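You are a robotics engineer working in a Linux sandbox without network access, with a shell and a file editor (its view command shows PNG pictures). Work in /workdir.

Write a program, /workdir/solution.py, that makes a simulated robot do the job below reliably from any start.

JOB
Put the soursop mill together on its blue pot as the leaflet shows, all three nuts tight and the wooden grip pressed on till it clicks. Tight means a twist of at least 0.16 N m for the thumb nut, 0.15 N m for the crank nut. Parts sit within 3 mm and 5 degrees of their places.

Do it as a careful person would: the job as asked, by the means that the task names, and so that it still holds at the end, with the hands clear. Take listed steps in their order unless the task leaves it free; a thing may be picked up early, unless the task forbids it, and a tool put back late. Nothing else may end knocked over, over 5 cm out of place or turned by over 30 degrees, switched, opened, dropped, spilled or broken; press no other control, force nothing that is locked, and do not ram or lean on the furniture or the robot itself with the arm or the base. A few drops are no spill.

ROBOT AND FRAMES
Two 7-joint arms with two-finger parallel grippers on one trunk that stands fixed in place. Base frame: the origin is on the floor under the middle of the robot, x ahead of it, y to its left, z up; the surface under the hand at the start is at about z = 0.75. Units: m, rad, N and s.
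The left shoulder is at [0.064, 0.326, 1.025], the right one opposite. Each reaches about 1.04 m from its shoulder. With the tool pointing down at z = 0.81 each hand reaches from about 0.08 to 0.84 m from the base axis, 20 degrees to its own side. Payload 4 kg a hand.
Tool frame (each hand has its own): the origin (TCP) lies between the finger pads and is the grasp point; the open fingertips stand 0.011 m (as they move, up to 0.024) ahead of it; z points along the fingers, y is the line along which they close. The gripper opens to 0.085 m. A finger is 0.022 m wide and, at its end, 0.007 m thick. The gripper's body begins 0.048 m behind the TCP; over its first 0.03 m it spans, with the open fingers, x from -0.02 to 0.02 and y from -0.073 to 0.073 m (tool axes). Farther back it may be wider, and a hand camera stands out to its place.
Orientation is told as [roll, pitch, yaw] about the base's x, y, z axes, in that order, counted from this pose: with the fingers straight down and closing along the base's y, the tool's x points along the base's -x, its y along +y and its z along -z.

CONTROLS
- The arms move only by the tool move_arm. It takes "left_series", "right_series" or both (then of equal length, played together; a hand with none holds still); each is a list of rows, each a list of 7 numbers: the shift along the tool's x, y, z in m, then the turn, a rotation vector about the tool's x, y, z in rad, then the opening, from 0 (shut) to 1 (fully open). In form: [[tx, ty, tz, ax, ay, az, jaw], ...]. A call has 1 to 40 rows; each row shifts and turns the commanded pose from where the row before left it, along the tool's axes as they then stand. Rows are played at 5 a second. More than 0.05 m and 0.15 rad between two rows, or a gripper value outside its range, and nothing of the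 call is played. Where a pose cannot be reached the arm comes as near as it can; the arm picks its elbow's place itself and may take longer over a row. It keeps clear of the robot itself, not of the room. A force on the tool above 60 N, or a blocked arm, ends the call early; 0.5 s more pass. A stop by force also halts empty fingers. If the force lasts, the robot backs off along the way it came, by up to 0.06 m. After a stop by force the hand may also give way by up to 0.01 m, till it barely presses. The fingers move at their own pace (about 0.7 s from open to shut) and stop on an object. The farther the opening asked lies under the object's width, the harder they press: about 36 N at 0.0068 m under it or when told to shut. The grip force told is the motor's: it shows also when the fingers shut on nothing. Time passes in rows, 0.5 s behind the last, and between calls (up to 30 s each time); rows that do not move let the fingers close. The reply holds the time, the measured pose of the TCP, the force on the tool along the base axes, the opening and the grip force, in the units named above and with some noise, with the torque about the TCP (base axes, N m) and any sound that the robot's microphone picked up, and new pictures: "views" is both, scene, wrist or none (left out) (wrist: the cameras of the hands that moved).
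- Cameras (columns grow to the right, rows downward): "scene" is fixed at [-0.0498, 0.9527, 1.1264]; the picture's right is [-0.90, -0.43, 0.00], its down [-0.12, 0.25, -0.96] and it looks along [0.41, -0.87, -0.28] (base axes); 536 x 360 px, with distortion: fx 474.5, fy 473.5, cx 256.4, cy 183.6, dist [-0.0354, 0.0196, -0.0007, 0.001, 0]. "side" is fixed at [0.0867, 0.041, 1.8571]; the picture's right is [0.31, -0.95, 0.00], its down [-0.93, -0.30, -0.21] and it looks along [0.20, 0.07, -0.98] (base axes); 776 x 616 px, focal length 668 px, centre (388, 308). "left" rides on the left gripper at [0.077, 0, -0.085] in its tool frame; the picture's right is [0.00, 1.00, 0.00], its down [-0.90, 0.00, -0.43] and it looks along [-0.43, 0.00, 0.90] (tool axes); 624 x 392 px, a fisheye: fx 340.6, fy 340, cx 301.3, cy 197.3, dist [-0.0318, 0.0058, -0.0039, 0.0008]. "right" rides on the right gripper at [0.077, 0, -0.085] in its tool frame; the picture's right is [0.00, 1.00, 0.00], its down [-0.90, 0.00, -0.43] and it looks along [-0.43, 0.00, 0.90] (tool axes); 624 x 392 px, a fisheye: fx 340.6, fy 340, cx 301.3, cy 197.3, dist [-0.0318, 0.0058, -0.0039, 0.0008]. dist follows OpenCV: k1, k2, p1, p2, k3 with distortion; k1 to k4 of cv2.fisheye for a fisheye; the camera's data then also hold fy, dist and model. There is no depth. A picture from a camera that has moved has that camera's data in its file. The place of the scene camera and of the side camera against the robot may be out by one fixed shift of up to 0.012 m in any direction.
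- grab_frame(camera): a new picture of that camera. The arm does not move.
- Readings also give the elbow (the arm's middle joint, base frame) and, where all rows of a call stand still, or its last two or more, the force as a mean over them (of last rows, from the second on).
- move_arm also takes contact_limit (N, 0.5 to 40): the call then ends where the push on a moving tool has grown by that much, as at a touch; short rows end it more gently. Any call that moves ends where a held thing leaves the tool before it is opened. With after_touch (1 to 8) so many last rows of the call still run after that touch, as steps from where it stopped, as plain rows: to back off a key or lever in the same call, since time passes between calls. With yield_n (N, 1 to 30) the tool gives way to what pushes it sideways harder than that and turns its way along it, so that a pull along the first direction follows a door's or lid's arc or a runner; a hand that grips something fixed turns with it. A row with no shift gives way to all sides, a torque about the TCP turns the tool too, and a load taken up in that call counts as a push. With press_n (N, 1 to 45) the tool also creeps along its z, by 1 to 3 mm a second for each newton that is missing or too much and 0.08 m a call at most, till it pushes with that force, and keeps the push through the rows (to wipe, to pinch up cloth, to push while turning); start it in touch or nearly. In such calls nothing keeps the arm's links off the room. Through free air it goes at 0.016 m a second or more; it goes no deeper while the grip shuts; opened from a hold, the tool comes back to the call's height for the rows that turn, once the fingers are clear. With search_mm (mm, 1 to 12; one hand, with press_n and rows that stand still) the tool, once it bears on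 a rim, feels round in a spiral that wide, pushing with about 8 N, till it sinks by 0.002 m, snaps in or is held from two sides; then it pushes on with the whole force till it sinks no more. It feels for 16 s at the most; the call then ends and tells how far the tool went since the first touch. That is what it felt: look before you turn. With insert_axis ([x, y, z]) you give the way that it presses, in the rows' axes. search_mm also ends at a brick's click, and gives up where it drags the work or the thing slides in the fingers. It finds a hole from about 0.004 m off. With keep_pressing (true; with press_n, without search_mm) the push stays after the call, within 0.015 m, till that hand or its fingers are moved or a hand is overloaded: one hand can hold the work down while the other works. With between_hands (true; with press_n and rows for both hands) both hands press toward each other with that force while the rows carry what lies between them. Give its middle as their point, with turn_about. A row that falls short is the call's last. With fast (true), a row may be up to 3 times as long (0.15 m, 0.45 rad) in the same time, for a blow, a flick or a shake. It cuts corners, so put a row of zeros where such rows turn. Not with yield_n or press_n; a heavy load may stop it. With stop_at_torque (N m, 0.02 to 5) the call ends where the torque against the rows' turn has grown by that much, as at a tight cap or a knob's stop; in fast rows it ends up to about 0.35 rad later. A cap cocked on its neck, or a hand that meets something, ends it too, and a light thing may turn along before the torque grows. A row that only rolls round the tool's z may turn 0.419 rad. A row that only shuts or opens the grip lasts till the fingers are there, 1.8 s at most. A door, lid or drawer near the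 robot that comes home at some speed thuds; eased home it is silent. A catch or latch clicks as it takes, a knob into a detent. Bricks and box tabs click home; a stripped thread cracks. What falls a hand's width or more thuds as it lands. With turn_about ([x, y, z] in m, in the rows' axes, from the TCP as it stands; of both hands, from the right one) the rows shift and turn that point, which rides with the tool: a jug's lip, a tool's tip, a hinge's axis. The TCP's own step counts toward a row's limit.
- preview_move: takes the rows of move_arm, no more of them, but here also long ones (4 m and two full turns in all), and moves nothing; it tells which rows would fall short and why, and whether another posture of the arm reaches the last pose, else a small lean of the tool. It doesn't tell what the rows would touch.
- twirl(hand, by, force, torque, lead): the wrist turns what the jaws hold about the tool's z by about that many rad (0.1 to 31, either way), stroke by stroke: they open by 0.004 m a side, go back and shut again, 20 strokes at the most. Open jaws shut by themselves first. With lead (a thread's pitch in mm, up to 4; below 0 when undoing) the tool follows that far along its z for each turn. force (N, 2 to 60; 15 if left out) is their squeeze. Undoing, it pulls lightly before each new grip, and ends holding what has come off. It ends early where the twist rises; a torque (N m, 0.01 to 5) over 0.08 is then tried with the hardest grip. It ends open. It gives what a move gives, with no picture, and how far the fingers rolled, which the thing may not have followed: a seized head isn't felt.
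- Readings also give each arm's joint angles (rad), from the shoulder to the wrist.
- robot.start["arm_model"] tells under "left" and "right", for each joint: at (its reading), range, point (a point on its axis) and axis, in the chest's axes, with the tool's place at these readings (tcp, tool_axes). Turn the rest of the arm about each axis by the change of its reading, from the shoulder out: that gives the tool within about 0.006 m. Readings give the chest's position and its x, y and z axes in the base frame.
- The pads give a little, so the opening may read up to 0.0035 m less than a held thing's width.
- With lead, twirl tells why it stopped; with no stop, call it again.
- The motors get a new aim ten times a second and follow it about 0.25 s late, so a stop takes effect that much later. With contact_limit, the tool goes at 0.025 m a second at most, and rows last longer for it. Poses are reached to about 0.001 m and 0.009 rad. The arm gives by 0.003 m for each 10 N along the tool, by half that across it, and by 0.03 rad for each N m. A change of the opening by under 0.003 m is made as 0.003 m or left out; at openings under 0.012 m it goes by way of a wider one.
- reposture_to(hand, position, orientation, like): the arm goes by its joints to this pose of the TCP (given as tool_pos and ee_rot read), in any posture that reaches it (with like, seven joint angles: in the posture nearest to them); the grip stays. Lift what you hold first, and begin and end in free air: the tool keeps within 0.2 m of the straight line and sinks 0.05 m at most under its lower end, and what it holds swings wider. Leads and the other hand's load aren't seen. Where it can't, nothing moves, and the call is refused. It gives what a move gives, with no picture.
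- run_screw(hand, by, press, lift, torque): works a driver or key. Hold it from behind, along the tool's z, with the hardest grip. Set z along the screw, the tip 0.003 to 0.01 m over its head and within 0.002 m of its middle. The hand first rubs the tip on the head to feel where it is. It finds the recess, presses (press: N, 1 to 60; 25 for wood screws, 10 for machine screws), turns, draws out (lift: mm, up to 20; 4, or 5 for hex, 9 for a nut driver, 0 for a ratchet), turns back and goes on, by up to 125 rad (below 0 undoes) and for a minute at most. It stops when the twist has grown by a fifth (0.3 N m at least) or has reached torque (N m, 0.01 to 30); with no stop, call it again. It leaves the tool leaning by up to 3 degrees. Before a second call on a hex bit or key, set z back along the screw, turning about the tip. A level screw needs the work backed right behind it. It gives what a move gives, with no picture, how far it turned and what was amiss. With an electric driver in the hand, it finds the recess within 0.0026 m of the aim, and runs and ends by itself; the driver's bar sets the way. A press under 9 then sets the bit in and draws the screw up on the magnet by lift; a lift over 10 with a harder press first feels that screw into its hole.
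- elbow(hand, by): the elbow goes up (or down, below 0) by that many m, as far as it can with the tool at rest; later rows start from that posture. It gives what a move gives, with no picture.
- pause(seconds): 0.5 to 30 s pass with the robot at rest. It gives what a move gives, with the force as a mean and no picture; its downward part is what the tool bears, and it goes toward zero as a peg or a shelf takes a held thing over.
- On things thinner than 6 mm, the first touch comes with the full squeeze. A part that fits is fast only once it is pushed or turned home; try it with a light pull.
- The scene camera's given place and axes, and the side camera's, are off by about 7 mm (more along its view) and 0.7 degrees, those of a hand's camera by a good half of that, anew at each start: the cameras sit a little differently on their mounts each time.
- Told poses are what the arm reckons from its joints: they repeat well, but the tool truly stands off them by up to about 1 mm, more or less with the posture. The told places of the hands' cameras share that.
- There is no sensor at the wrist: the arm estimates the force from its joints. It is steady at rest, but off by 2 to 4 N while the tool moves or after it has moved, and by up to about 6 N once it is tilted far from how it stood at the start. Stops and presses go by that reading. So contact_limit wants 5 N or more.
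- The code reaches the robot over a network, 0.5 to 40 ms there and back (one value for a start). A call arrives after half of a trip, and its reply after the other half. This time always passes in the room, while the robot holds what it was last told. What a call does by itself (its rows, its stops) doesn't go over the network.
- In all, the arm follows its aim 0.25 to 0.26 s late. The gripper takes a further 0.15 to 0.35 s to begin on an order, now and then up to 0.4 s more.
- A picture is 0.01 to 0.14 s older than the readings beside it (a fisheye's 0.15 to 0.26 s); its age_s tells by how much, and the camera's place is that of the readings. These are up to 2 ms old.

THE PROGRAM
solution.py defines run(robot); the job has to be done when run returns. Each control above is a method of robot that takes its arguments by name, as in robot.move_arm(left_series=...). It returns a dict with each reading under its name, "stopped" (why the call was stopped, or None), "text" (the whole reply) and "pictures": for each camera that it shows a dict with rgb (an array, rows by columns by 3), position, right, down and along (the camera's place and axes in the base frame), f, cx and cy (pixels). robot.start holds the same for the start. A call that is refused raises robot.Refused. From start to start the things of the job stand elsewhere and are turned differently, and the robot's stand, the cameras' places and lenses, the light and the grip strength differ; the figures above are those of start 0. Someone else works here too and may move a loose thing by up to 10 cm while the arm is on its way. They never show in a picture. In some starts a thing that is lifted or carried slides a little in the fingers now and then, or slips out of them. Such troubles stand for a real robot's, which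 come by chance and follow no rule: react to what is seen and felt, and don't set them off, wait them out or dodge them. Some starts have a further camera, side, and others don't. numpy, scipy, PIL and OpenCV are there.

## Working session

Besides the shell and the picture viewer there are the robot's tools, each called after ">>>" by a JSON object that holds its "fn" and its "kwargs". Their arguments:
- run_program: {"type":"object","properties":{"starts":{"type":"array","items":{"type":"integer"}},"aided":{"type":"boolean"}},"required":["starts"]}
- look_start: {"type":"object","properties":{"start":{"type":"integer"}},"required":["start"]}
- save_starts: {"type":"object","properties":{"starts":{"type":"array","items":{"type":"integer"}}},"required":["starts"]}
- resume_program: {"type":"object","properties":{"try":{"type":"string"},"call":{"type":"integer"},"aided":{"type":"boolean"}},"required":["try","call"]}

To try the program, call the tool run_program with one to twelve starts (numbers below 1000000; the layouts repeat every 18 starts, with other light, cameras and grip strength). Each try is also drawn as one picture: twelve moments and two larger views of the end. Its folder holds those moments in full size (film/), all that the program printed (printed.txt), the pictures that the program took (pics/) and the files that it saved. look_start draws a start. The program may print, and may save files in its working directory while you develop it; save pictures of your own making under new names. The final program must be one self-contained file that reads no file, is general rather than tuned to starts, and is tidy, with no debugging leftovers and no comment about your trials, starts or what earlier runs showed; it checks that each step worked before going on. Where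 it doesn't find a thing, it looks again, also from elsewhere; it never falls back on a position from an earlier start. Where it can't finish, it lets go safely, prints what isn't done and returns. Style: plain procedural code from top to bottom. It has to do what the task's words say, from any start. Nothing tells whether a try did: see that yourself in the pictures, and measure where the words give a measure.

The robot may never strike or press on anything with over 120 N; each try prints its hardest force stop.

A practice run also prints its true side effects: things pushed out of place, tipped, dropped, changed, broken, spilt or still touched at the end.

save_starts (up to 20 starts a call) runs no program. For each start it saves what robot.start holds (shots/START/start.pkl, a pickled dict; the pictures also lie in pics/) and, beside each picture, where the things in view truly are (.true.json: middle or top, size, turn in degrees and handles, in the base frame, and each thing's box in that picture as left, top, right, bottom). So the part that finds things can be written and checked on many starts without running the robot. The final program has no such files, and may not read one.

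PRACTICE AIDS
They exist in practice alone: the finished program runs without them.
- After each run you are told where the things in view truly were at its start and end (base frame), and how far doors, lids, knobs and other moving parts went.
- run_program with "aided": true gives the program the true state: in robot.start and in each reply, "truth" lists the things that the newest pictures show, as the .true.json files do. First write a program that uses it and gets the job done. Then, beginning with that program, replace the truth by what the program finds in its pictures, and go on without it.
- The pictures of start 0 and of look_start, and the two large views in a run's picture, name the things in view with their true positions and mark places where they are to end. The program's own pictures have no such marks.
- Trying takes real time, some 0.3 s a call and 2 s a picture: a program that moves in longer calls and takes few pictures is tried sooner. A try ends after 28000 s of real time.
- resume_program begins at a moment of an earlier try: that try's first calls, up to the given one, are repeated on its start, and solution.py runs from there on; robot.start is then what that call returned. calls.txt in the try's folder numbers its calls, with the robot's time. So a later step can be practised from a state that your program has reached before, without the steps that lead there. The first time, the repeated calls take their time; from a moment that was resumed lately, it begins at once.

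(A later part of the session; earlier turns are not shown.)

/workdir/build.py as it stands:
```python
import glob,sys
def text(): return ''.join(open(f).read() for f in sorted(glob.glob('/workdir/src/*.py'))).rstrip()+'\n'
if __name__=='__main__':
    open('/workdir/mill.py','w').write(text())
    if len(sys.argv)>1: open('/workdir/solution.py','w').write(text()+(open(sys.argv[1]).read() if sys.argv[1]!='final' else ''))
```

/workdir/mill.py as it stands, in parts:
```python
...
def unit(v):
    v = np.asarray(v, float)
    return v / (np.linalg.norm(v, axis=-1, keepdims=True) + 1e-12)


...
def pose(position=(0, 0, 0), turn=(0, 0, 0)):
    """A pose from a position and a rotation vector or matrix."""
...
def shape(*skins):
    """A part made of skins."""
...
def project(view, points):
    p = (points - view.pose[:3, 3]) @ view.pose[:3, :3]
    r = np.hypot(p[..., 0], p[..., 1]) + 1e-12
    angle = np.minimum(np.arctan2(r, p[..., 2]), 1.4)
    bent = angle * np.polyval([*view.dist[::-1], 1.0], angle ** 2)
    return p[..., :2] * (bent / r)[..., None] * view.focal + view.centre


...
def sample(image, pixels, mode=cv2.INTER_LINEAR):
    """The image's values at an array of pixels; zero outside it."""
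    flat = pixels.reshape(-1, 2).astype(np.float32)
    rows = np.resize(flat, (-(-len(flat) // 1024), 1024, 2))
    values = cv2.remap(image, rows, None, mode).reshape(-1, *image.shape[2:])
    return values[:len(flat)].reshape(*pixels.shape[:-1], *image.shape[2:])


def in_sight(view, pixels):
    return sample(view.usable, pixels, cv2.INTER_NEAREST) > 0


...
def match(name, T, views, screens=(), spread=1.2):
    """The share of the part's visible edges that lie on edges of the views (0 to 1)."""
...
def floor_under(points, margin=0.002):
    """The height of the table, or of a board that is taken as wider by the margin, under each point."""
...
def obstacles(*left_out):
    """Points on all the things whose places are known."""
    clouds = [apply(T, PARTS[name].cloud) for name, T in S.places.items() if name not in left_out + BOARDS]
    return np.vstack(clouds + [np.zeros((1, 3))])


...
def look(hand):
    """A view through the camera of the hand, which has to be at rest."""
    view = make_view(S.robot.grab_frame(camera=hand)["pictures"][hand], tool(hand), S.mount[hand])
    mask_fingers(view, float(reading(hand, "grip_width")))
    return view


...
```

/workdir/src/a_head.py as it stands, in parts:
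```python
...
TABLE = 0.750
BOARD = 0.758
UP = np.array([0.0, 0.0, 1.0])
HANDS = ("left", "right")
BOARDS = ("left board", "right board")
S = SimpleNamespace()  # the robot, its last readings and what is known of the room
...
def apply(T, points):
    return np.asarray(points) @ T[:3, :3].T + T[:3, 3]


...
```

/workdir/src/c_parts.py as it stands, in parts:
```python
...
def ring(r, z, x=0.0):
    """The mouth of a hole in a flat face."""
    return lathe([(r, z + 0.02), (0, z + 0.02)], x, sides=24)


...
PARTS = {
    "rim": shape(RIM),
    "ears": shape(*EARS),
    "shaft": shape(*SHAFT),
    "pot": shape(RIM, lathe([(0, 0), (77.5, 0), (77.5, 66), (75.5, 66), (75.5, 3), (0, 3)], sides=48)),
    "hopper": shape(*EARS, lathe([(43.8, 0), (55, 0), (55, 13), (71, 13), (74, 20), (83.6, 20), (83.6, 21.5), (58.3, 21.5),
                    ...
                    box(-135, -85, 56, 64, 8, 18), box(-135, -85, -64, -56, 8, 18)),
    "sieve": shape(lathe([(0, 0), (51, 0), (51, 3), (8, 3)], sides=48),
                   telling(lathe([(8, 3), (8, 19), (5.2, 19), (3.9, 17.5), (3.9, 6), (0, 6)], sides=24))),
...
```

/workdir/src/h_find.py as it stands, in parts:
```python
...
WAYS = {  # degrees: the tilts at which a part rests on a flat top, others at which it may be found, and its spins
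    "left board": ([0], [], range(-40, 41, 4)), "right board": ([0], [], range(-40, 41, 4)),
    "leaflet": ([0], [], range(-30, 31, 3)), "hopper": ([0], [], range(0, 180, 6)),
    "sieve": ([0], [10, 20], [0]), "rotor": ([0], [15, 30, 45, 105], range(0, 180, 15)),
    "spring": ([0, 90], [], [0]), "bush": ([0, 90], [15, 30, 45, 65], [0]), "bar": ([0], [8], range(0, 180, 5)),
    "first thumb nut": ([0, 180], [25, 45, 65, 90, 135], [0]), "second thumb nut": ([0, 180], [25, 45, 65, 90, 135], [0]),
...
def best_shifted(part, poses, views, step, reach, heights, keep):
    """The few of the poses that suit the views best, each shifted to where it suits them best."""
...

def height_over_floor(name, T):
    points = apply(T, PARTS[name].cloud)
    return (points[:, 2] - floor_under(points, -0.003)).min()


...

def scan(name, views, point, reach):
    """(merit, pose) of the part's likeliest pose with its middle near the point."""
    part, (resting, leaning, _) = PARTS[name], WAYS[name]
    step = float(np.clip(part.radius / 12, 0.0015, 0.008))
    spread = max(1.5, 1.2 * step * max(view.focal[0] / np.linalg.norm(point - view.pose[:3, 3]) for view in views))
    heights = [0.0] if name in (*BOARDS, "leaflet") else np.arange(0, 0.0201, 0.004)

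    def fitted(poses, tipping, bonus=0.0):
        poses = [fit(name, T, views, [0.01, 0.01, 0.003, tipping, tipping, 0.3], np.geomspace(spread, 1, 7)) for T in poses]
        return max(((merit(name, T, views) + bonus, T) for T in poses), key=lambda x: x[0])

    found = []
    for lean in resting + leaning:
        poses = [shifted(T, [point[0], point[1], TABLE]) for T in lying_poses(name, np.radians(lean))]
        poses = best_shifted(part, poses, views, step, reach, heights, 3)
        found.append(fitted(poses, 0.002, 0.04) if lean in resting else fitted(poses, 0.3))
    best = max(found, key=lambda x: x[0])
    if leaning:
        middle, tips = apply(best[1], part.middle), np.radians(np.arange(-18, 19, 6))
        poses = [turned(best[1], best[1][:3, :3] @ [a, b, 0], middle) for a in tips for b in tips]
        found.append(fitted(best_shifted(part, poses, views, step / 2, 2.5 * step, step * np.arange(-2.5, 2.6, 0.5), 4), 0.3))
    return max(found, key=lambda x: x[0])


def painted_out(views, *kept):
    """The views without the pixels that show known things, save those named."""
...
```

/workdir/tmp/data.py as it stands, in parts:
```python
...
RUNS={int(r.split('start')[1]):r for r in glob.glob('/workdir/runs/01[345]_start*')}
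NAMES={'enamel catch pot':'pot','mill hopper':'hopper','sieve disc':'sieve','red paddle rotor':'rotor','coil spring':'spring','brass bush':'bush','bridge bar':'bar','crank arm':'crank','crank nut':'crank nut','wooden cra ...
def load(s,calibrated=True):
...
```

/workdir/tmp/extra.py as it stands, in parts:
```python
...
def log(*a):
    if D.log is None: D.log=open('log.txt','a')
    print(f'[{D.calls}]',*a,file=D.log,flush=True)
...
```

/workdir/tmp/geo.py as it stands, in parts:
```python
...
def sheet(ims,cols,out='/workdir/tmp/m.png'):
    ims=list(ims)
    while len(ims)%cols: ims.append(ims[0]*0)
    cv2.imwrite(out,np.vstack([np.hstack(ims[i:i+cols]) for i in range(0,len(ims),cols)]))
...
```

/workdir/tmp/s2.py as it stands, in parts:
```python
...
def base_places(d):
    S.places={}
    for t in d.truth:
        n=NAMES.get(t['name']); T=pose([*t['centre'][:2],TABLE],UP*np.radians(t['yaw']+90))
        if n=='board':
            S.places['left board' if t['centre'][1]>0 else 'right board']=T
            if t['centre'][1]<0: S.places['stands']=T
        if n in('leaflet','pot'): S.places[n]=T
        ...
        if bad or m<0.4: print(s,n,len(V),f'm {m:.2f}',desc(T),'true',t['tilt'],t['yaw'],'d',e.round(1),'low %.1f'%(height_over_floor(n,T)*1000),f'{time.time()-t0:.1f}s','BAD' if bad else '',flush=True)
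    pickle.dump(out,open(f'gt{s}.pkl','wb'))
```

View /workdir/tmp/m.png

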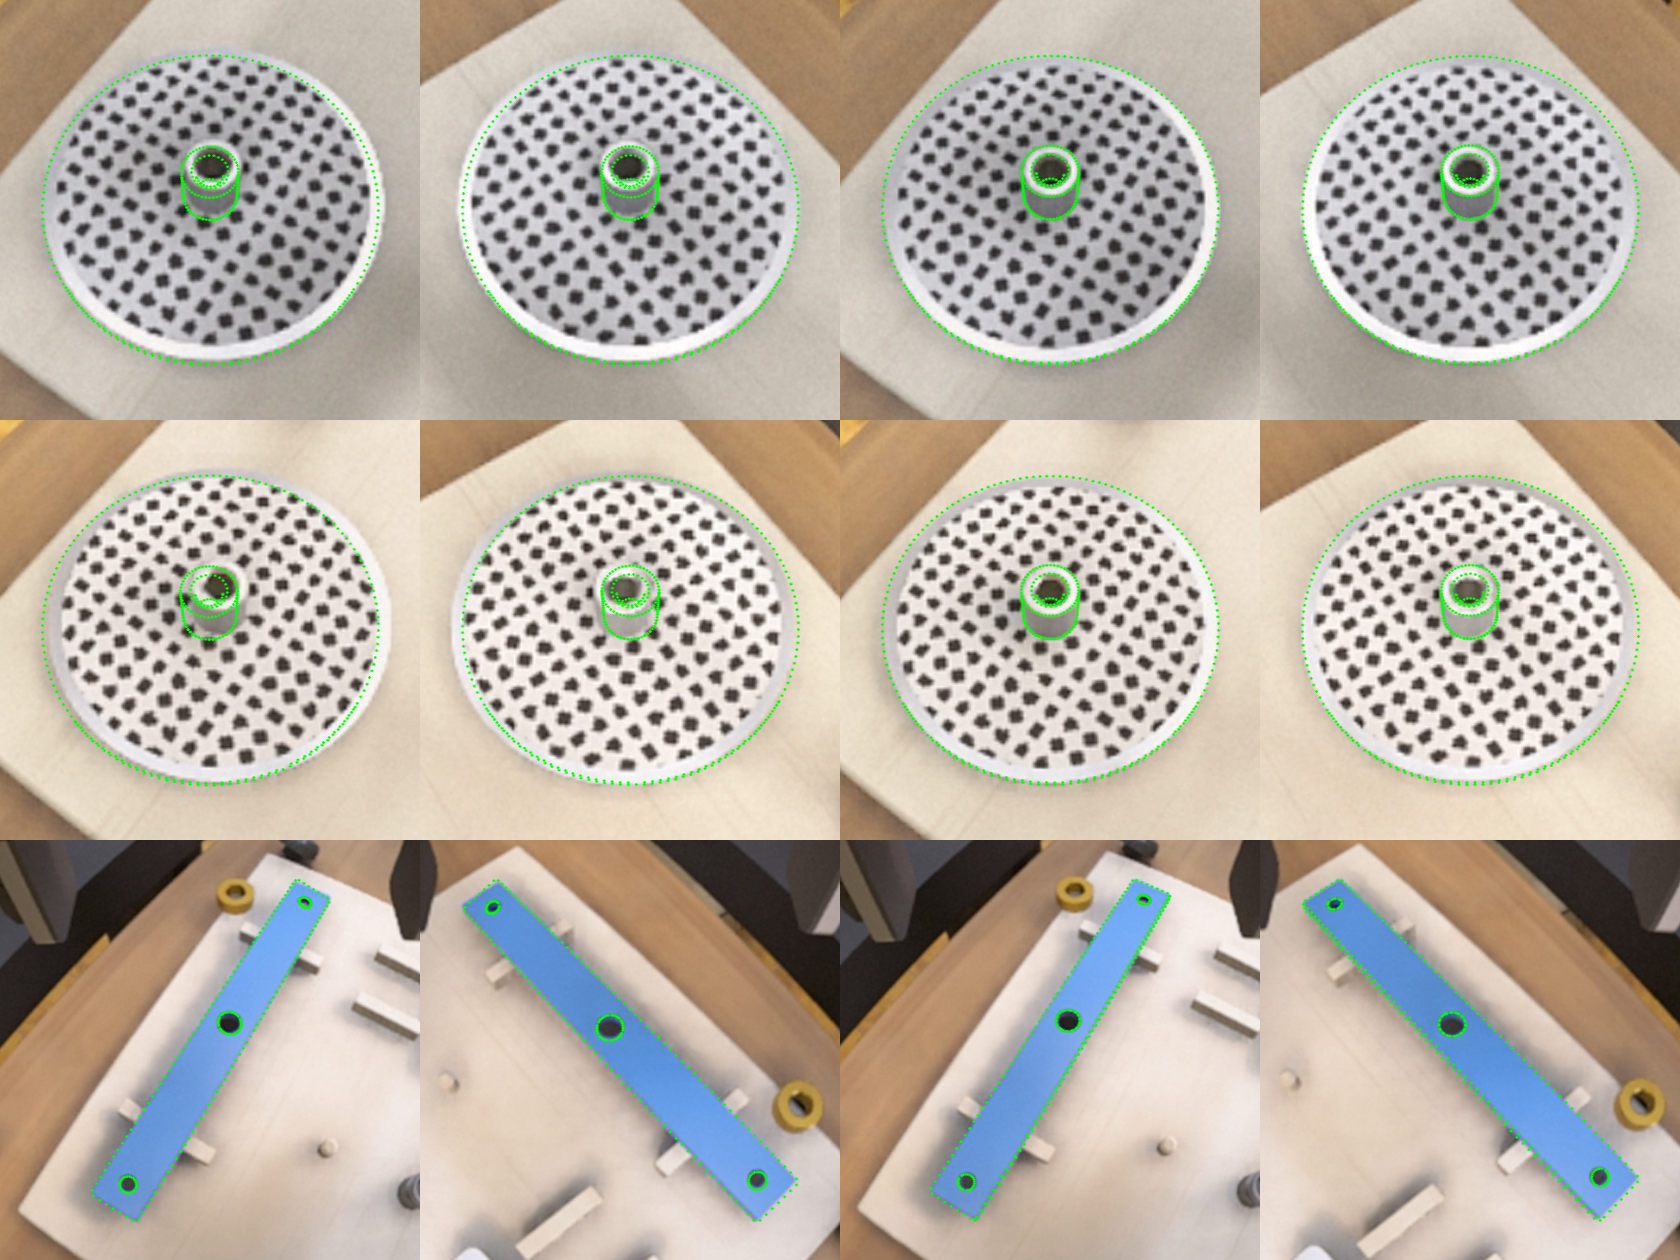

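```bash
cd /workdir && python3 - <<'E'
p='src/h_find.py'; s=open(p).read()
s=s.replace('"bar": ([0], [8], range(0, 180, 5))','"bar": ([0], [], range(0, 180, 5))')
s=s.replace('''    heights = [0.0] if name in (*BOARDS, "leaflet") else np.arange(0, 0.0201, 0.004)

''','''    levels = [0.0] if name in (*BOARDS, "leaflet") else [0.0, BOARD - TABLE, RAILS - TABLE]

''').replace("[0.01, 0.01, 0.003, tipping, tipping, 0.3]","[0.01, 0.01, 0.0003 + tipping / 30, tipping, tipping, 0.3]")
s=s.replace("step, reach, heights, 3)","step, reach, levels if lean in resting else np.arange(0, 0.013, 0.004), 3)")
open(p,'w').write(s)
p='src/a_head.py'; s=open(p).read(); s=s.replace("BOARD = 0.758\n","BOARD = 0.758\nRAILS = 0.768\n"); open(p,'w').write(s)
p='src/c_parts.py'; s=open(p).read()
s=s.replace("(51, 3), (8, 3)], sides=48),","(51, 3), (8, 3)], sides=48), ring(45.8, 3),").replace("x, sides=24)","x, sides=32)")
open(p,'w').write(s)
E
python3 build.py; cd tmp; export OMP_NUM_THREADS=1 OPENBLAS_NUM_THREADS=1; (python3 s2.py $(seq 18 26) > o_a.txt & python3 s2.py $(seq 27 35) > o_b.txt; wait); cat o_a.txt o_b.txt
cat > c1.py <<'E'
from s2 import *
def tones(rgb):
    L=np.log(rgb+8); return np.stack([L[...,0]-L[...,1],L[...,1]-L[...,2],L.max(-1)],-1)
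D={}; refs=[]
for s in sorted(RUNS):
    d=load(s); base_places(d); gt=pickle.load(open(f'gt{s}.pkl','rb'))
    for n,(m,T) in gt.items():
        if m>0.3: S.places[n]=T
    rng=np.random.default_rng(0); P=np.c_[rng.uniform(.33,.8,6000),rng.uniform(-.48,.6,6000),np.full(6000,.754)]
    onb=floor_under(P,-0.01)>.755; ont=floor_under(P,0.02)<.755
    for h in HANDS:
        for v,pv in zip(d.survey[h],painted_out(d.survey[h])):
            t=tones(v.smooth); px=project(v,P); ok=in_sight(pv,px); w=np.median(sample(t,px[ok&ont]),0); b=np.median(sample(t,px[ok&onb]),0); refs.append([s,*w,*b])
            ref=np.r_[(w[:2]+b[:2])/2,w[2]]*0+w
            D.setdefault('wood',[]).append(sample(t,px[ok&ont][:60])-ref); D.setdefault('board',[]).append(sample(t,px[ok&onb][:60])-ref)
            for n,T in S.places.items():
                if n in BOARDS+('leaflet','pot','stands','hopper','sieve','bar'): continue
                m=np.zeros_like(v.usable); cv2.fillConvexPoly(m,cv2.convexHull(np.round(project(v,apply(T,PARTS[n].cloud))).astype(np.int32)),1)
                m=cv2.erode(m,np.ones((3,3)))*v.usable
                if m.sum()>30: x=t[m>0]; D.setdefault(n.replace('first ','').replace('second ',''),[]).append(x[rng.integers(0,len(x),40)]-ref)
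refs=np.array(refs); print('wood',np.percentile(refs[:,1:4],[0,10,50,90,100],axis=0).T,'board-wood',np.percentile(refs[:,4:]-refs[:,1:4],[0,10,50,90,100],axis=0).T,sep='\n')
ims=[]
for n,l in D.items():
    x=np.vstack(l); im=np.full((330,330,3),255,np.uint8)
    for k in np.arange(-1,1.3,.2): c=int(110+k*180); cv2.line(im,(c,0),(c,330),(120,120,120) if abs(k)<.01 else (225,225,225)); c=int(220-k*180); cv2.line(im,(0,c),(330,c),(120,120,120) if abs(k)<.01 else (225,225,225))
    for a,b,L in x[:6000]: cv2.circle(im,(int(110+a*180),int(220-b*180)),1,(int(np.clip(128-L*200,0,255)),0,int(np.clip(128+L*200,0,255))),-1)
    cv2.putText(im,f'{n} L {np.percentile(x[:,2],[10,50,90]).round(2)}',(3,14),0,0.45,(0,0,0),1); ims.append(im)
sheet(ims,5)
E
python3 c1.py
```

```text
18 bar 2 m 0.53 tilt 0@2 yaw 90 true 0 -90.0 d [ -4.  -0. -10.] low -0.0 0.4s BAD
18 second thumb nut 2 m 0.20 tilt 66@84 yaw 5 true 0 67.0 d [ 0.5  4.6 16.6] low 15.0 2.0s BAD
19 bush 2 m 0.51 tilt 48@-174 yaw 10 true 44 104.0 d [-0.2  0.3 -0.8] low -1.1 1.8s BAD
19 bar 2 m 0.48 tilt 0@14 yaw 95 true 0 -85.0 d [-4.1  0.1 -9.9] low 0.1 0.4s BAD
20 bar 2 m 0.55 tilt 0@5 yaw 90 true 0 -90.0 d [ -2.9  -0.2 -10. ] low 0.0 0.4s BAD
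20 grip 1 m 0.50 tilt 90@-118 yaw -28 true 85 146.0 d [1.8 0.7 2.4] low 2.0 0.6s BAD
21 bar 2 m 0.44 tilt 0@-24 yaw 96 true 0 -84.0 d [-3.3  0.6 -9.8] low 0.2 0.4s BAD
22 bush 1 m 0.76 tilt 11@-95 yaw 4 true 31 -16.0 d [-0.9 -0.6 -3.2] low -3.7 0.9s BAD
22 bar 2 m 0.47 tilt 0@13 yaw 91 true 0 -88.0 d [ -2.7  -0.1 -10. ] low 0.0 0.4s BAD
22 crank 2 m 0.56 tilt 12@10 yaw -79 true 0 -77.0 d [ 0.9 -0.2 -0.4] low -2.2 3.3s BAD
22 grip 2 m 0.36 tilt 85@-94 yaw -3 true 85 86.0 d [-0.3 -0.6 -0.3] low 0.2 1.4s 
24 hopper 2 m 0.27 tilt 0@147 yaw 77 true 0 77.0 d [ 0.6 -0.7 10. ] low 9.8 0.4s BAD
24 spring 2 m 0.44 tilt 90@-173 yaw -83 true 90 91.0 d [-5.4 -0.5  0.2] low -0.2 0.4s BAD
24 bar 2 m 0.53 tilt 0@13 yaw 93 true 0 -87.0 d [-3.  -0.  -9.9] low 0.1 0.2s BAD
24 first thumb nut 2 m 0.17 tilt 112@-87 yaw 2 true 0 -167.0 d [ 0.1  3.7 13.6] low 7.1 1.8s BAD
25 hopper 2 m 0.27 tilt 0@-167 yaw 51 true 0 53.0 d [ 0.6  0.1 10. ] low 9.7 0.5s BAD
25 spring 1 m 0.43 tilt 0@18 yaw 4 true 0 -4.0 d [-1.7  1.  -8.3] low -8.0 0.1s BAD
26 bar 2 m 0.48 tilt 0@7 yaw 94 true 0 -86.0 d [-3.1  0.6 -9.9] low 0.1 0.3s BAD
26 first thumb nut 2 m 0.40 tilt 48@176 yaw 9 true 47 96.0 d [ 0.  -0.8 -1.5] low -0.5 1.7s 
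27 bush 2 m 0.51 tilt 27@-97 yaw -1 true 25 180.0 d [-1.9 -0.7 -2.6] low -2.8 1.2s BAD
28 crank 2 m 0.45 tilt 9@-4 yaw 90 true 0 90.0 d [ 0.5  1.2 -0.8] low 7.4 2.6s BAD
28 crank nut 2 m 0.13 tilt 115@-92 yaw -8 true 0 -8.0 d [-2.3 -9.5 15. ] low 10.6 2.2s BAD
28 grip 2 m 0.58 tilt 85@-107 yaw -15 true 85 77.0 d [-5.6  3.2 -0.5] low -0.1 1.1s BAD
29 bar 2 m 0.55 tilt 0@8 yaw 92 true 0 -88.0 d [ -3.2   0.8 -10. ] low 0.0 0.4s BAD
30 bar 2 m 0.41 tilt 0@26 yaw 96 true 0 -85.0 d [-3.   0.9 -9.8] low 0.2 0.3s BAD
31 hopper 2 m 0.25 tilt 0@168 yaw 79 true 0 175.0 d [ 1.4  0.3 10. ] low 9.8 0.5s BAD
31 bar 2 m 0.54 tilt 0@15 yaw 93 true 0 -87.0 d [ -4.3   0.1 -10. ] low -0.0 0.2s BAD
32 bar 2 m 0.31 tilt 0@-20 yaw 95 true 0 -85.0 d [ -4.5  -0.2 -17.8] low -7.9 0.3s BAD
33 spring 2 m 0.38 tilt 90@90 yaw -0 true 90 -180.0 d [0.4 0.2 0.2] low -0.2 0.3s 
34 hopper 2 m 0.31 tilt 0@166 yaw 143 true 0 -36.0 d [0.8 0.3 9.8] low 9.5 0.4s BAD
34 spring 2 m 0.39 tilt 0@8 yaw -0 true 0 -62.0 d [-0.3  0.6 -0.3] low -0.1 0.4s 
34 crank 2 m 0.62 tilt 81@180 yaw -90 true 90 -90.0 d [-1.7 -1.1  1.6] low -1.0 3.0s BAD
35 bar 2 m 0.42 tilt 0@51 yaw 99 true 0 -81.0 d [-3.  -0.2 -9.8] low 0.1 0.3s BAD
wood
[[0.165 0.209 0.241 0.275 0.354]
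 [0.204 0.257 0.325 0.368 0.424]
 [4.713 4.862 5.027 5.227 5.333]]
board-wood
[[-0.236 -0.218 -0.205 -0.192 -0.174]
 [-0.306 -0.266 -0.247 -0.222 -0.174]
 [ 0.124  0.269  0.333  0.414  0.565]]
```

View /workdir/tmp/m.png

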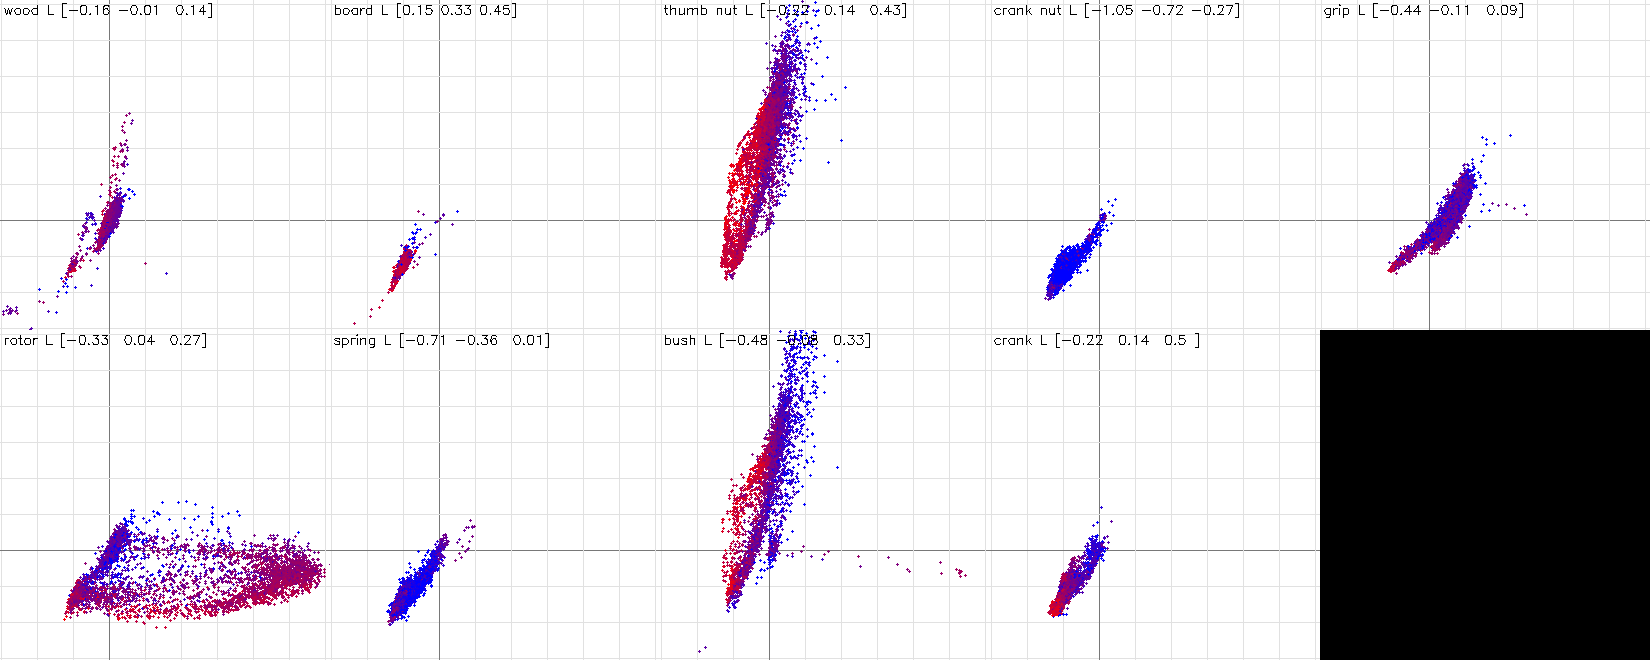

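```bash
cd /workdir && python3 - <<'E'
p='src/h_find.py'; s=open(p).read()
a=s.index('def height_over_floor'); b=s.index('def scan(')
s=s[:a]+'''def misfit(name, T):
    """How far the part at T would float over all that could bear it, or be sunk in the table or a board."""
    points = apply(T, PARTS[name].cloud)
    height = (points[:, 2] - floor_under(points, -0.003)).min()
    if name in BOARDS or height < 0.003:
        return -height * (name not in BOARDS)
    return min(height, cKDTree(points).query(obstacles(name), distance_upper_bound=0.02)[0].min())


def merit(name, T, views):
    """How well the pose suits every one of the views, and what the part lies on."""
    scores = [match(name, T, [view]) for view in views]
    return (match(name, T, views) + np.mean(np.sqrt(scores)) ** 2) / 2 - 15 * max(0, misfit(name, T) - 0.003)


'''+s[b:]
s=s.replace('''        poses = best_shifted(part, poses, views, step, reach, levels if lean in resting else np.arange(0, 0.013, 0.004), 3)
        found.append(fitted(poses, 0.002, 0.04) if lean in resting else fitted(poses, 0.3))
''','''        if lean in leaning:
            found.append(fitted(best_shifted(part, poses, views, step, reach, np.arange(0, 0.013, 0.004), 3), 0.3))
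        for level in levels * (lean in resting):
            found.append(fitted(best_shifted(part, poses, views, step, reach, [level], 2), 0.002, 0.05))
''')
s+='''# ---------------------------------------------------------------- where the parts are

CELL = 0.002
GRID = np.stack(np.meshgrid(np.arange(0.2, 0.92, CELL), np.arange(-0.8, 0.7, CELL), indexing="ij"), -1)


def cells_at(z):
    return np.dstack([GRID, np.full(GRID.shape[:2], z)])


def ramp(value, low, high):
    return np.clip((value - low) / (high - low), 0, 1)


def tones(rgb):
    """Logarithms of red over green, of green over blue, and of brightness."""
    r, g, b = np.log(rgb + 8).transpose(2, 0, 1)
    return np.dstack([r - g, g - b, np.maximum(np.maximum(r, g), b)])


def likeness(view, look_of):
    """For each pixel, how much it has this look (0 to 1). Colours are judged against the table's wood."""
    tone = tones(view.smooth)
    pixels = project(view, cells_at(TABLE)[65:300:4, 150:690:4])
    table = sample(tone, pixels[in_sight(view, pixels)])
    warm = table[(table[:, 0] > 0.12) & (table[:, 0] < 0.45)]
    red, yellow, light = (tone - (np.median(warm, axis=0) if len(warm) > 20 else [0.24, 0.32, 5.0])).transpose(2, 0, 1)
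    grey = ramp(-red, 0.04, 0.14) * ramp(-yellow, 0.0, 0.12)
    if look_of == "busy":
        slope = sum(cv2.Sobel(tone, cv2.CV_32F, *order, scale=1 / 8) ** 2 for order in ((1, 0), (0, 1)))
        return ramp(np.sqrt(slope.sum(2)), 0.015, 0.06)
    return {"pale": grey * ramp(light, -0.3, -0.05) * ramp(red, -0.5, -0.35),
            "dark": grey * ramp(-light, 0.2, 0.6),
            "steel": grey * ramp(cv2.medianBlur(np.uint8(light * 80 + 150), 31) / 80 - 150 / 80 - light, 0.05, 0.4),
            "navy": ramp(-yellow, 0.2, 0.4) * ramp(-light, 0.1, 0.5),
            "blue": ramp(-yellow, 0.45, 0.6) * ramp(-red, 0.35, 0.5),
            "red": ramp(red, 0.4, 0.7),
            "brown": ramp(red - 0.3 * yellow, 0.04, 0.12) * ramp(-red, -0.45, -0.3),
            "brass": ramp(yellow - 1.5 * red, 0.12, 0.35) * ramp(yellow, -0.15, 0.05)}[look_of]


def seen_from_above(views, images, z):
    """The mean of the images, redrawn on the level plane at height z, and how well each cell of it is seen."""
    total, weight = 0, 0
    for view, image in zip(views, images):
        pixels, rays = project(view, cells_at(z)), cells_at(z) - view.pose[:3, 3]
        good = in_sight(view, pixels) * ramp(-unit(rays)[..., 2], 0.5, 0.85)
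        total, weight = total + sample(image, pixels) * good, weight + good
    return (total / (weight + 1e-6)).astype(np.float32), np.minimum(weight * 3, 1).astype(np.float32)


SIGNS = {  # a thing's look, the height at which that shows, and the radii between which it lies and beyond which it ends
    "pot": ("navy", 0.818, 0.073, 0.081), "hopper": ("busy", 0.8235, 0.075, 0.085), "sieve": ("busy", 0.761, 0, 0.046),
    "left board": ("pale", BOARD, 0, 0.14), "right board": ("pale", BOARD, 0, 0.14),
    "rotor": ("red", 0.768, 0, 0.045), "bar": ("blue", 0.772, 0, 0.1), "crank nut": ("dark", 0.769, 0, 0.013),
    "grip": ("brown", 0.771, 0, 0.016), "first thumb nut": ("brass", 0.769, 0, 0.012), "bush": ("brass", 0.763, 0, 0.011),
    "second thumb nut": ("brass", 0.769, 0, 0.012), "spring": ("steel", 0.767, 0, 0.009), "crank": ("busy", 0.767, 0, 0.034),
}


def likely_spots(name, views, where):
    """Points, the likeliest first, at which the views show something with the thing's look."""
    look_of, z, inner, outer = SIGNS[name]
    value, seen = seen_from_above(views, [likeness(view, look_of) for view in views], z)
    side = np.arange(-round(outer / CELL) - 6, round(outer / CELL) + 7) * CELL
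    radius = np.hypot(*np.meshgrid(side, side))
    inside, around = (radius >= inner) & (radius <= outer), (radius > inner - 0.012) & (radius < outer + 0.012)
    means = [cv2.filter2D(value * seen, -1, kernel / kernel.sum(), borderType=0)
             / (0.2 + 0.8 * cv2.filter2D(seen, -1, kernel / kernel.sum(), borderType=0)) for kernel in (inside, around & ~inside)]
    score = cv2.GaussianBlur(means[0] - 0.7 * means[1], (0, 0), 1) * where
    peaks = (score == ndimage.maximum_filter(score, int(max(outer, 0.02) / CELL) | 1)) & (score > max(0.02, 0.3 * score.max()))
    return [(score[i, j], cells_at(z)[i, j]) for i, j in sorted(np.argwhere(peaks), key=lambda ij: -score[tuple(ij)])]


'''
open(p,'w').write(s)
E
python3 build.py; cd tmp; export OMP_NUM_THREADS=1 OPENBLAS_NUM_THREADS=1; sed -i 's/height_over_floor/misfit/' s2.py; (python3 s2.py $(seq 18 26) > o_a.txt & python3 s2.py $(seq 27 35) > o_b.txt; wait); cat o_a.txt o_b.txt
cat > c2.py <<'E'
from s2 import *
ORDER=['pot','left board','right board','hopper','sieve','rotor','bar','crank nut','grip','bush','first thumb nut','crank','spring']
for s in map(int,sys.argv[1:]):
    d=load(s); base_places(d); full=dict(S.places); gt=pickle.load(open(f'gt{s}.pkl','rb')); S.places={}; V=d.survey['left']+d.survey['right']; o=f'{s}'
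    nuts=['first thumb nut','second thumb nut']; C={}
    for t in d.truth:
        n=NAMES.get(t['name']); n=nuts.pop(0) if n=='thumb nut' else ('left board' if t['centre'][1]>0 else 'right board') if n=='board' else n; C[n]=np.array(t['centre'])
        if n in gt: full[n]=gt[n][1] if gt[n][0]>0.3 else pose(C[n]-PARTS[n].middle)
        elif n not in full and n in PARTS: full[n]=pose(C[n]-PARTS[n].middle)
    front=min(C[b][0] for b in BOARDS)-0.2
    where=(GRID[...,0]>front)&(GRID[...,0]<0.78)&(GRID[...,1]>C['right board'][1]-0.26)&(GRID[...,1]<C['left board'][1]+0.24)
    for n in ORDER:
        sp=likely_spots(n,painted_out(V),where); e=[np.linalg.norm(p[:2]-C[n][:2]) for _,p in sp]
        k=int(np.argmin(e)) if e else -1; other=max([x[0] for i,x in enumerate(sp) if i!=k]+[0])
        o+=f'|{n[:3]} {k} {e[k]*1000:2.0f} {sp[k][0]:.2f}/{other:.2f}'.replace('0.','.') if sp else f'|{n[:3]} NONE'
        S.places[n]=full[n]
        if n=='right board': S.places['stands']=full['stands']; S.places.update({k:v for k,v in full.items() if k=='leaflet'})
        if n=='first thumb nut': S.places['second thumb nut']=full['second thumb nut']
    print(o,flush=True)
E
time (python3 c2.py $(seq 18 26) > o_a.txt & python3 c2.py $(seq 27 35) > o_b.txt; wait); cat o_a.txt o_b.txt
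```

```text
18 second thumb nut 2 m 0.13 tilt 66@84 yaw -1 true 0 67.0 d [-6.2 -3.  -4.6] low 9.0 1.7s BAD
19 bush 2 m 0.51 tilt 48@-174 yaw 10 true 44 104.0 d [-0.2  0.3 -0.8] low 1.1 2.2s BAD
22 bush 1 m 0.76 tilt 11@-95 yaw 4 true 31 -16.0 d [-0.9 -0.6 -3.2] low 3.7 1.0s BAD
22 grip 2 m 0.37 tilt 85@-94 yaw -3 true 85 86.0 d [-0.3 -0.6 -0.3] low -0.2 2.0s 
24 spring 2 m 0.45 tilt 90@-173 yaw -83 true 90 91.0 d [-5.4 -0.5  0.2] low 0.2 0.8s BAD
24 first thumb nut 2 m 0.15 tilt 112@-87 yaw 2 true 0 -167.0 d [-0.1  6.   7.8] low 4.3 2.1s BAD
26 first thumb nut 2 m 0.40 tilt 48@176 yaw 9 true 47 96.0 d [ 0.  -0.8 -1.5] low 0.5 1.7s 
27 bush 2 m 0.51 tilt 27@-97 yaw -1 true 25 180.0 d [-1.9 -0.7 -2.6] low 2.8 2.4s BAD
27 bar 2 m 0.55 tilt 0@-13 yaw 79 true 0 -98.0 d [ -2.2   1.6 -10. ] low 0.1 0.8s BAD
28 crank nut 2 m 0.12 tilt 0@13 yaw 2 true 0 -8.0 d [10.7  1.1 -0. ] low -0.0 2.0s BAD
28 grip 2 m 0.59 tilt 85@-107 yaw -15 true 85 77.0 d [-5.6  3.2 -0.5] low 0.1 1.5s BAD
33 spring 2 m 0.39 tilt 90@90 yaw -0 true 90 -180.0 d [0.4 0.2 0.2] low 0.2 0.9s 
34 spring 2 m 0.40 tilt 0@8 yaw -0 true 0 -62.0 d [-0.3  0.6 -0.3] low 0.1 0.7s 
34 crank 2 m 0.62 tilt 81@180 yaw -90 true 90 -90.0 d [-1.7 -1.1  1.6] low 1.0 3.4s BAD
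18|pot 0  1 .25/.10|lef 1 32 .49/.59|rig 0 30 .59/.49|hop 0  1 .50/.23|sie 0  9 .50/.42|rot 0 12 .28/.23|bar 0  4 .12/.00|cra 0  2 .51/.49|gri 0  3 .63/.00|bus 2  2 .69/.81|fir 1  1 .80/.81|cra 25 21 .22/.42|spr 0  1 .60/.51
19|pot 0  2 .22/.08|lef 1 52 .53/.69|rig 0 28 .69/.53|hop 0  1 .53/.20|sie 0  2 .62/.42|rot 0 27 .31/.00|bar 0  1 .12/.00|cra 0  2 .65/.50|gri 0  1 .63/.00|bus 2  2 .66/.82|fir 0  2 .83/.69|cra 16 21 .27/.41|spr 0  2 .74/.51
20|pot 0  1 .24/.00|lef 1 31 .53/.65|rig 0 35 .65/.53|hop 0  2 .49/.20|sie 0 10 .56/.38|rot 0 26 .41/.00|bar 0  4 .10/.03|cra 0  1 .63/.50|gri 0  4 .65/.00|bus 1  1 .62/.81|fir 0  2 .84/.60|cra 11 21 .22/.45|spr 0  1 .53/.47
21|pot 0  1 .23/.11|lef 1 68 .51/.63|rig 0 34 .63/.51|hop 0  4 .40/.24|sie 0 10 .55/.39|rot 0  1 .37/.26|bar 0  3 .11/.09|cra 0  1 .69/.39|gri 0  3 .64/.00|bus 2  3 .40/.76|fir 1  6 .62/.76|cra 8  8 .23/.46|spr 0  2 .59/.43
22|pot 0  2 .19/.11|lef 1 38 .55/.55|rig 0 28 .55/.55|hop 0  2 .42/.20|sie 0 14 .45/.44|rot 0  1 .41/.24|bar 0  4 .12/.00|cra 0  1 .54/.38|gri 0  4 .66/.00|bus 2  4 .74/.80|fir 1  2 .69/.81|cra 2 14 .30/.41|spr 3  2 .42/.46
23|pot 0  1 .21/.08|lef 1 83 .54/.61|rig 0 29 .61/.54|hop 0  1 .53/.20|sie 0 10 .56/.37|rot 0 22 .31/.09|bar 0  1 .11/.00|cra 0  1 .58/.39|gri 0  0 .60/.30|bus 1  2 .57/.78|fir 1  1 .55/.77|cra 5 17 .25/.43|spr 0  3 .70/.45
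24|pot 0  1 .23/.10|lef 1 43 .53/.60|rig 0 24 .60/.53|hop 0  3 .48/.22|sie 0  4 .56/.42|rot 0  3 .42/.28|bar 0  1 .11/.00|cra 0  0 .54/.45|gri 0  4 .65/.33|bus 2  1 .66/.82|fir 1  4 .79/.82|cra 15 10 .24/.48|spr 5  7 .36/.49
25|pot 0  2 .23/.00|lef 1 87 .53/.57|rig 0 30 .57/.53|hop 0  2 .53/.19|sie 0  6 .50/.43|rot 0 11 .26/.25|bar 0  1 .12/.00|cra 0  1 .74/.39|gri 0  1 .58/.23|bus 2  1 .76/.80|fir 1  2 .80/.80|cra 5 27 .29/.41|spr 3  2 .47/.48
26|pot 0  1 .22/.09|lef 1 36 .54/.64|rig 0 30 .64/.54|hop 0  1 .47/.20|sie 0 19 .44/.43|rot 0 16 .31/.00|bar 0  1 .12/.00|cra 0  1 .70/.47|gri 0  1 .64/.00|bus 2  1 .71/.83|fir 1  3 .69/.81|cra 4 22 .23/.43|spr 3  1 .43/.55
27|pot 0  4 .26/.11|lef 1 60 .56/.60|rig 0 31 .60/.56|hop 0  0 .47/.28|sie 0  7 .58/.37|rot 0 30 .27/.00|bar 0  9 .12/.00|cra 2  3 .44/.53|gri 0  8 .54/.00|bus 2 11 .42/.78|fir 0  2 .72/.66|cra 17 21 .28/.38|spr 1  3 .34/.40
28|pot 0  2 .25/.09|lef 2 29 .54/.64|rig 0 25 .64/.54|hop 0  1 .42/.20|sie 0 21 .49/.44|rot 0 18 .37/.00|bar 0  6 .13/.00|cra 0  4 .54/.53|gri 0  4 .60/.00|bus 0  4 .78/.56|fir 3  2 .56/.61|cra 23 17 .24/.39|spr 13 20 .20/.49
29|pot 0  1 .23/.11|lef 1 47 .51/.58|rig 0 37 .58/.51|hop 0  0 .46/.23|sie 0  1 .64/.41|rot 0 10 .38/.00|bar 0  3 .10/.00|cra 0  1 .80/.34|gri 0  2 .67/.00|bus 1  1 .63/.83|fir 1  3 .63/.73|cra 8 18 .22/.42|spr 1  1 .39/.40
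30|pot 0  1 .29/.11|lef 1 41 .50/.59|rig 0 28 .59/.50|hop 0  1 .49/.19|sie 0 14 .51/.40|rot 0 15 .31/.23|bar 0  1 .13/.00|cra 0  4 .63/.45|gri 0  3 .62/.24|bus 2  2 .75/.82|fir 1  1 .84/.84|cra 17 22 .21/.44|spr 0  1 .70/.48
31|pot 0  1 .28/.11|lef 0 52 .51/.51|rig 1 27 .51/.51|hop 0  1 .48/.28|sie 0  7 .60/.42|rot 0  1 .43/.26|bar 0  1 .12/.00|cra 1  2 .51/.55|gri 0  6 .64/.00|bus 2  2 .61/.83|fir 0  1 .84/.81|cra 10 20 .25/.37|spr 3  2 .50/.56
32|pot 0  1 .23/.11|lef 1 32 .51/.63|rig 0 44 .63/.51|hop 0  2 .45/.23|sie 0  7 .55/.44|rot 0  2 .29/.21|bar 0  1 .10/.00|cra 0  2 .64/.38|gri 0  2 .68/.00|bus 1  4 .68/.79|fir 1  1 .41/.73|cra 4 17 .30/.38|spr 0  2 .47/.34
33|pot 0  1 .26/.09|lef 1 31 .50/.60|rig 0 28 .60/.50|hop 0  3 .43/.22|sie 0 13 .53/.48|rot 0 13 .42/.00|bar 0  4 .11/.00|cra 0  1 .67/.47|gri 0  2 .65/.00|bus 0  1 .76/.50|fir 1  2 .48/.50|cra 1 18 .34/.40|spr 2  1 .45/.50
34|pot 0  2 .26/.00|lef 1 47 .55/.63|rig 0 31 .63/.55|hop 0  0 .51/.20|sie 0  1 .66/.43|rot 0  3 .38/.25|bar 0  4 .11/.03|cra 0  1 .74/.39|gri 0  6 .63/.22|bus 1  1 .66/.79|fir 0  1 .65/.60|cra 6 17 .35/.47|spr 0  3 .55/.46
35|pot 0  3 .19/.07|lef 1 43 .52/.54|rig 0 26 .54/.52|hop 0  1 .52/.19|sie 0 11 .50/.42|rot 0  0 .35/.23|bar 0  4 .10/.03|cra 0  1 .70/.41|gri 0  4 .68/.00|bus 2  1 .56/.81|fir 0  0 .83/.78|cra 9  8 .23/.44|spr 0  2 .71/.51
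real	1m48.953s
user	3m18.991s
sys	0m5.132s
```

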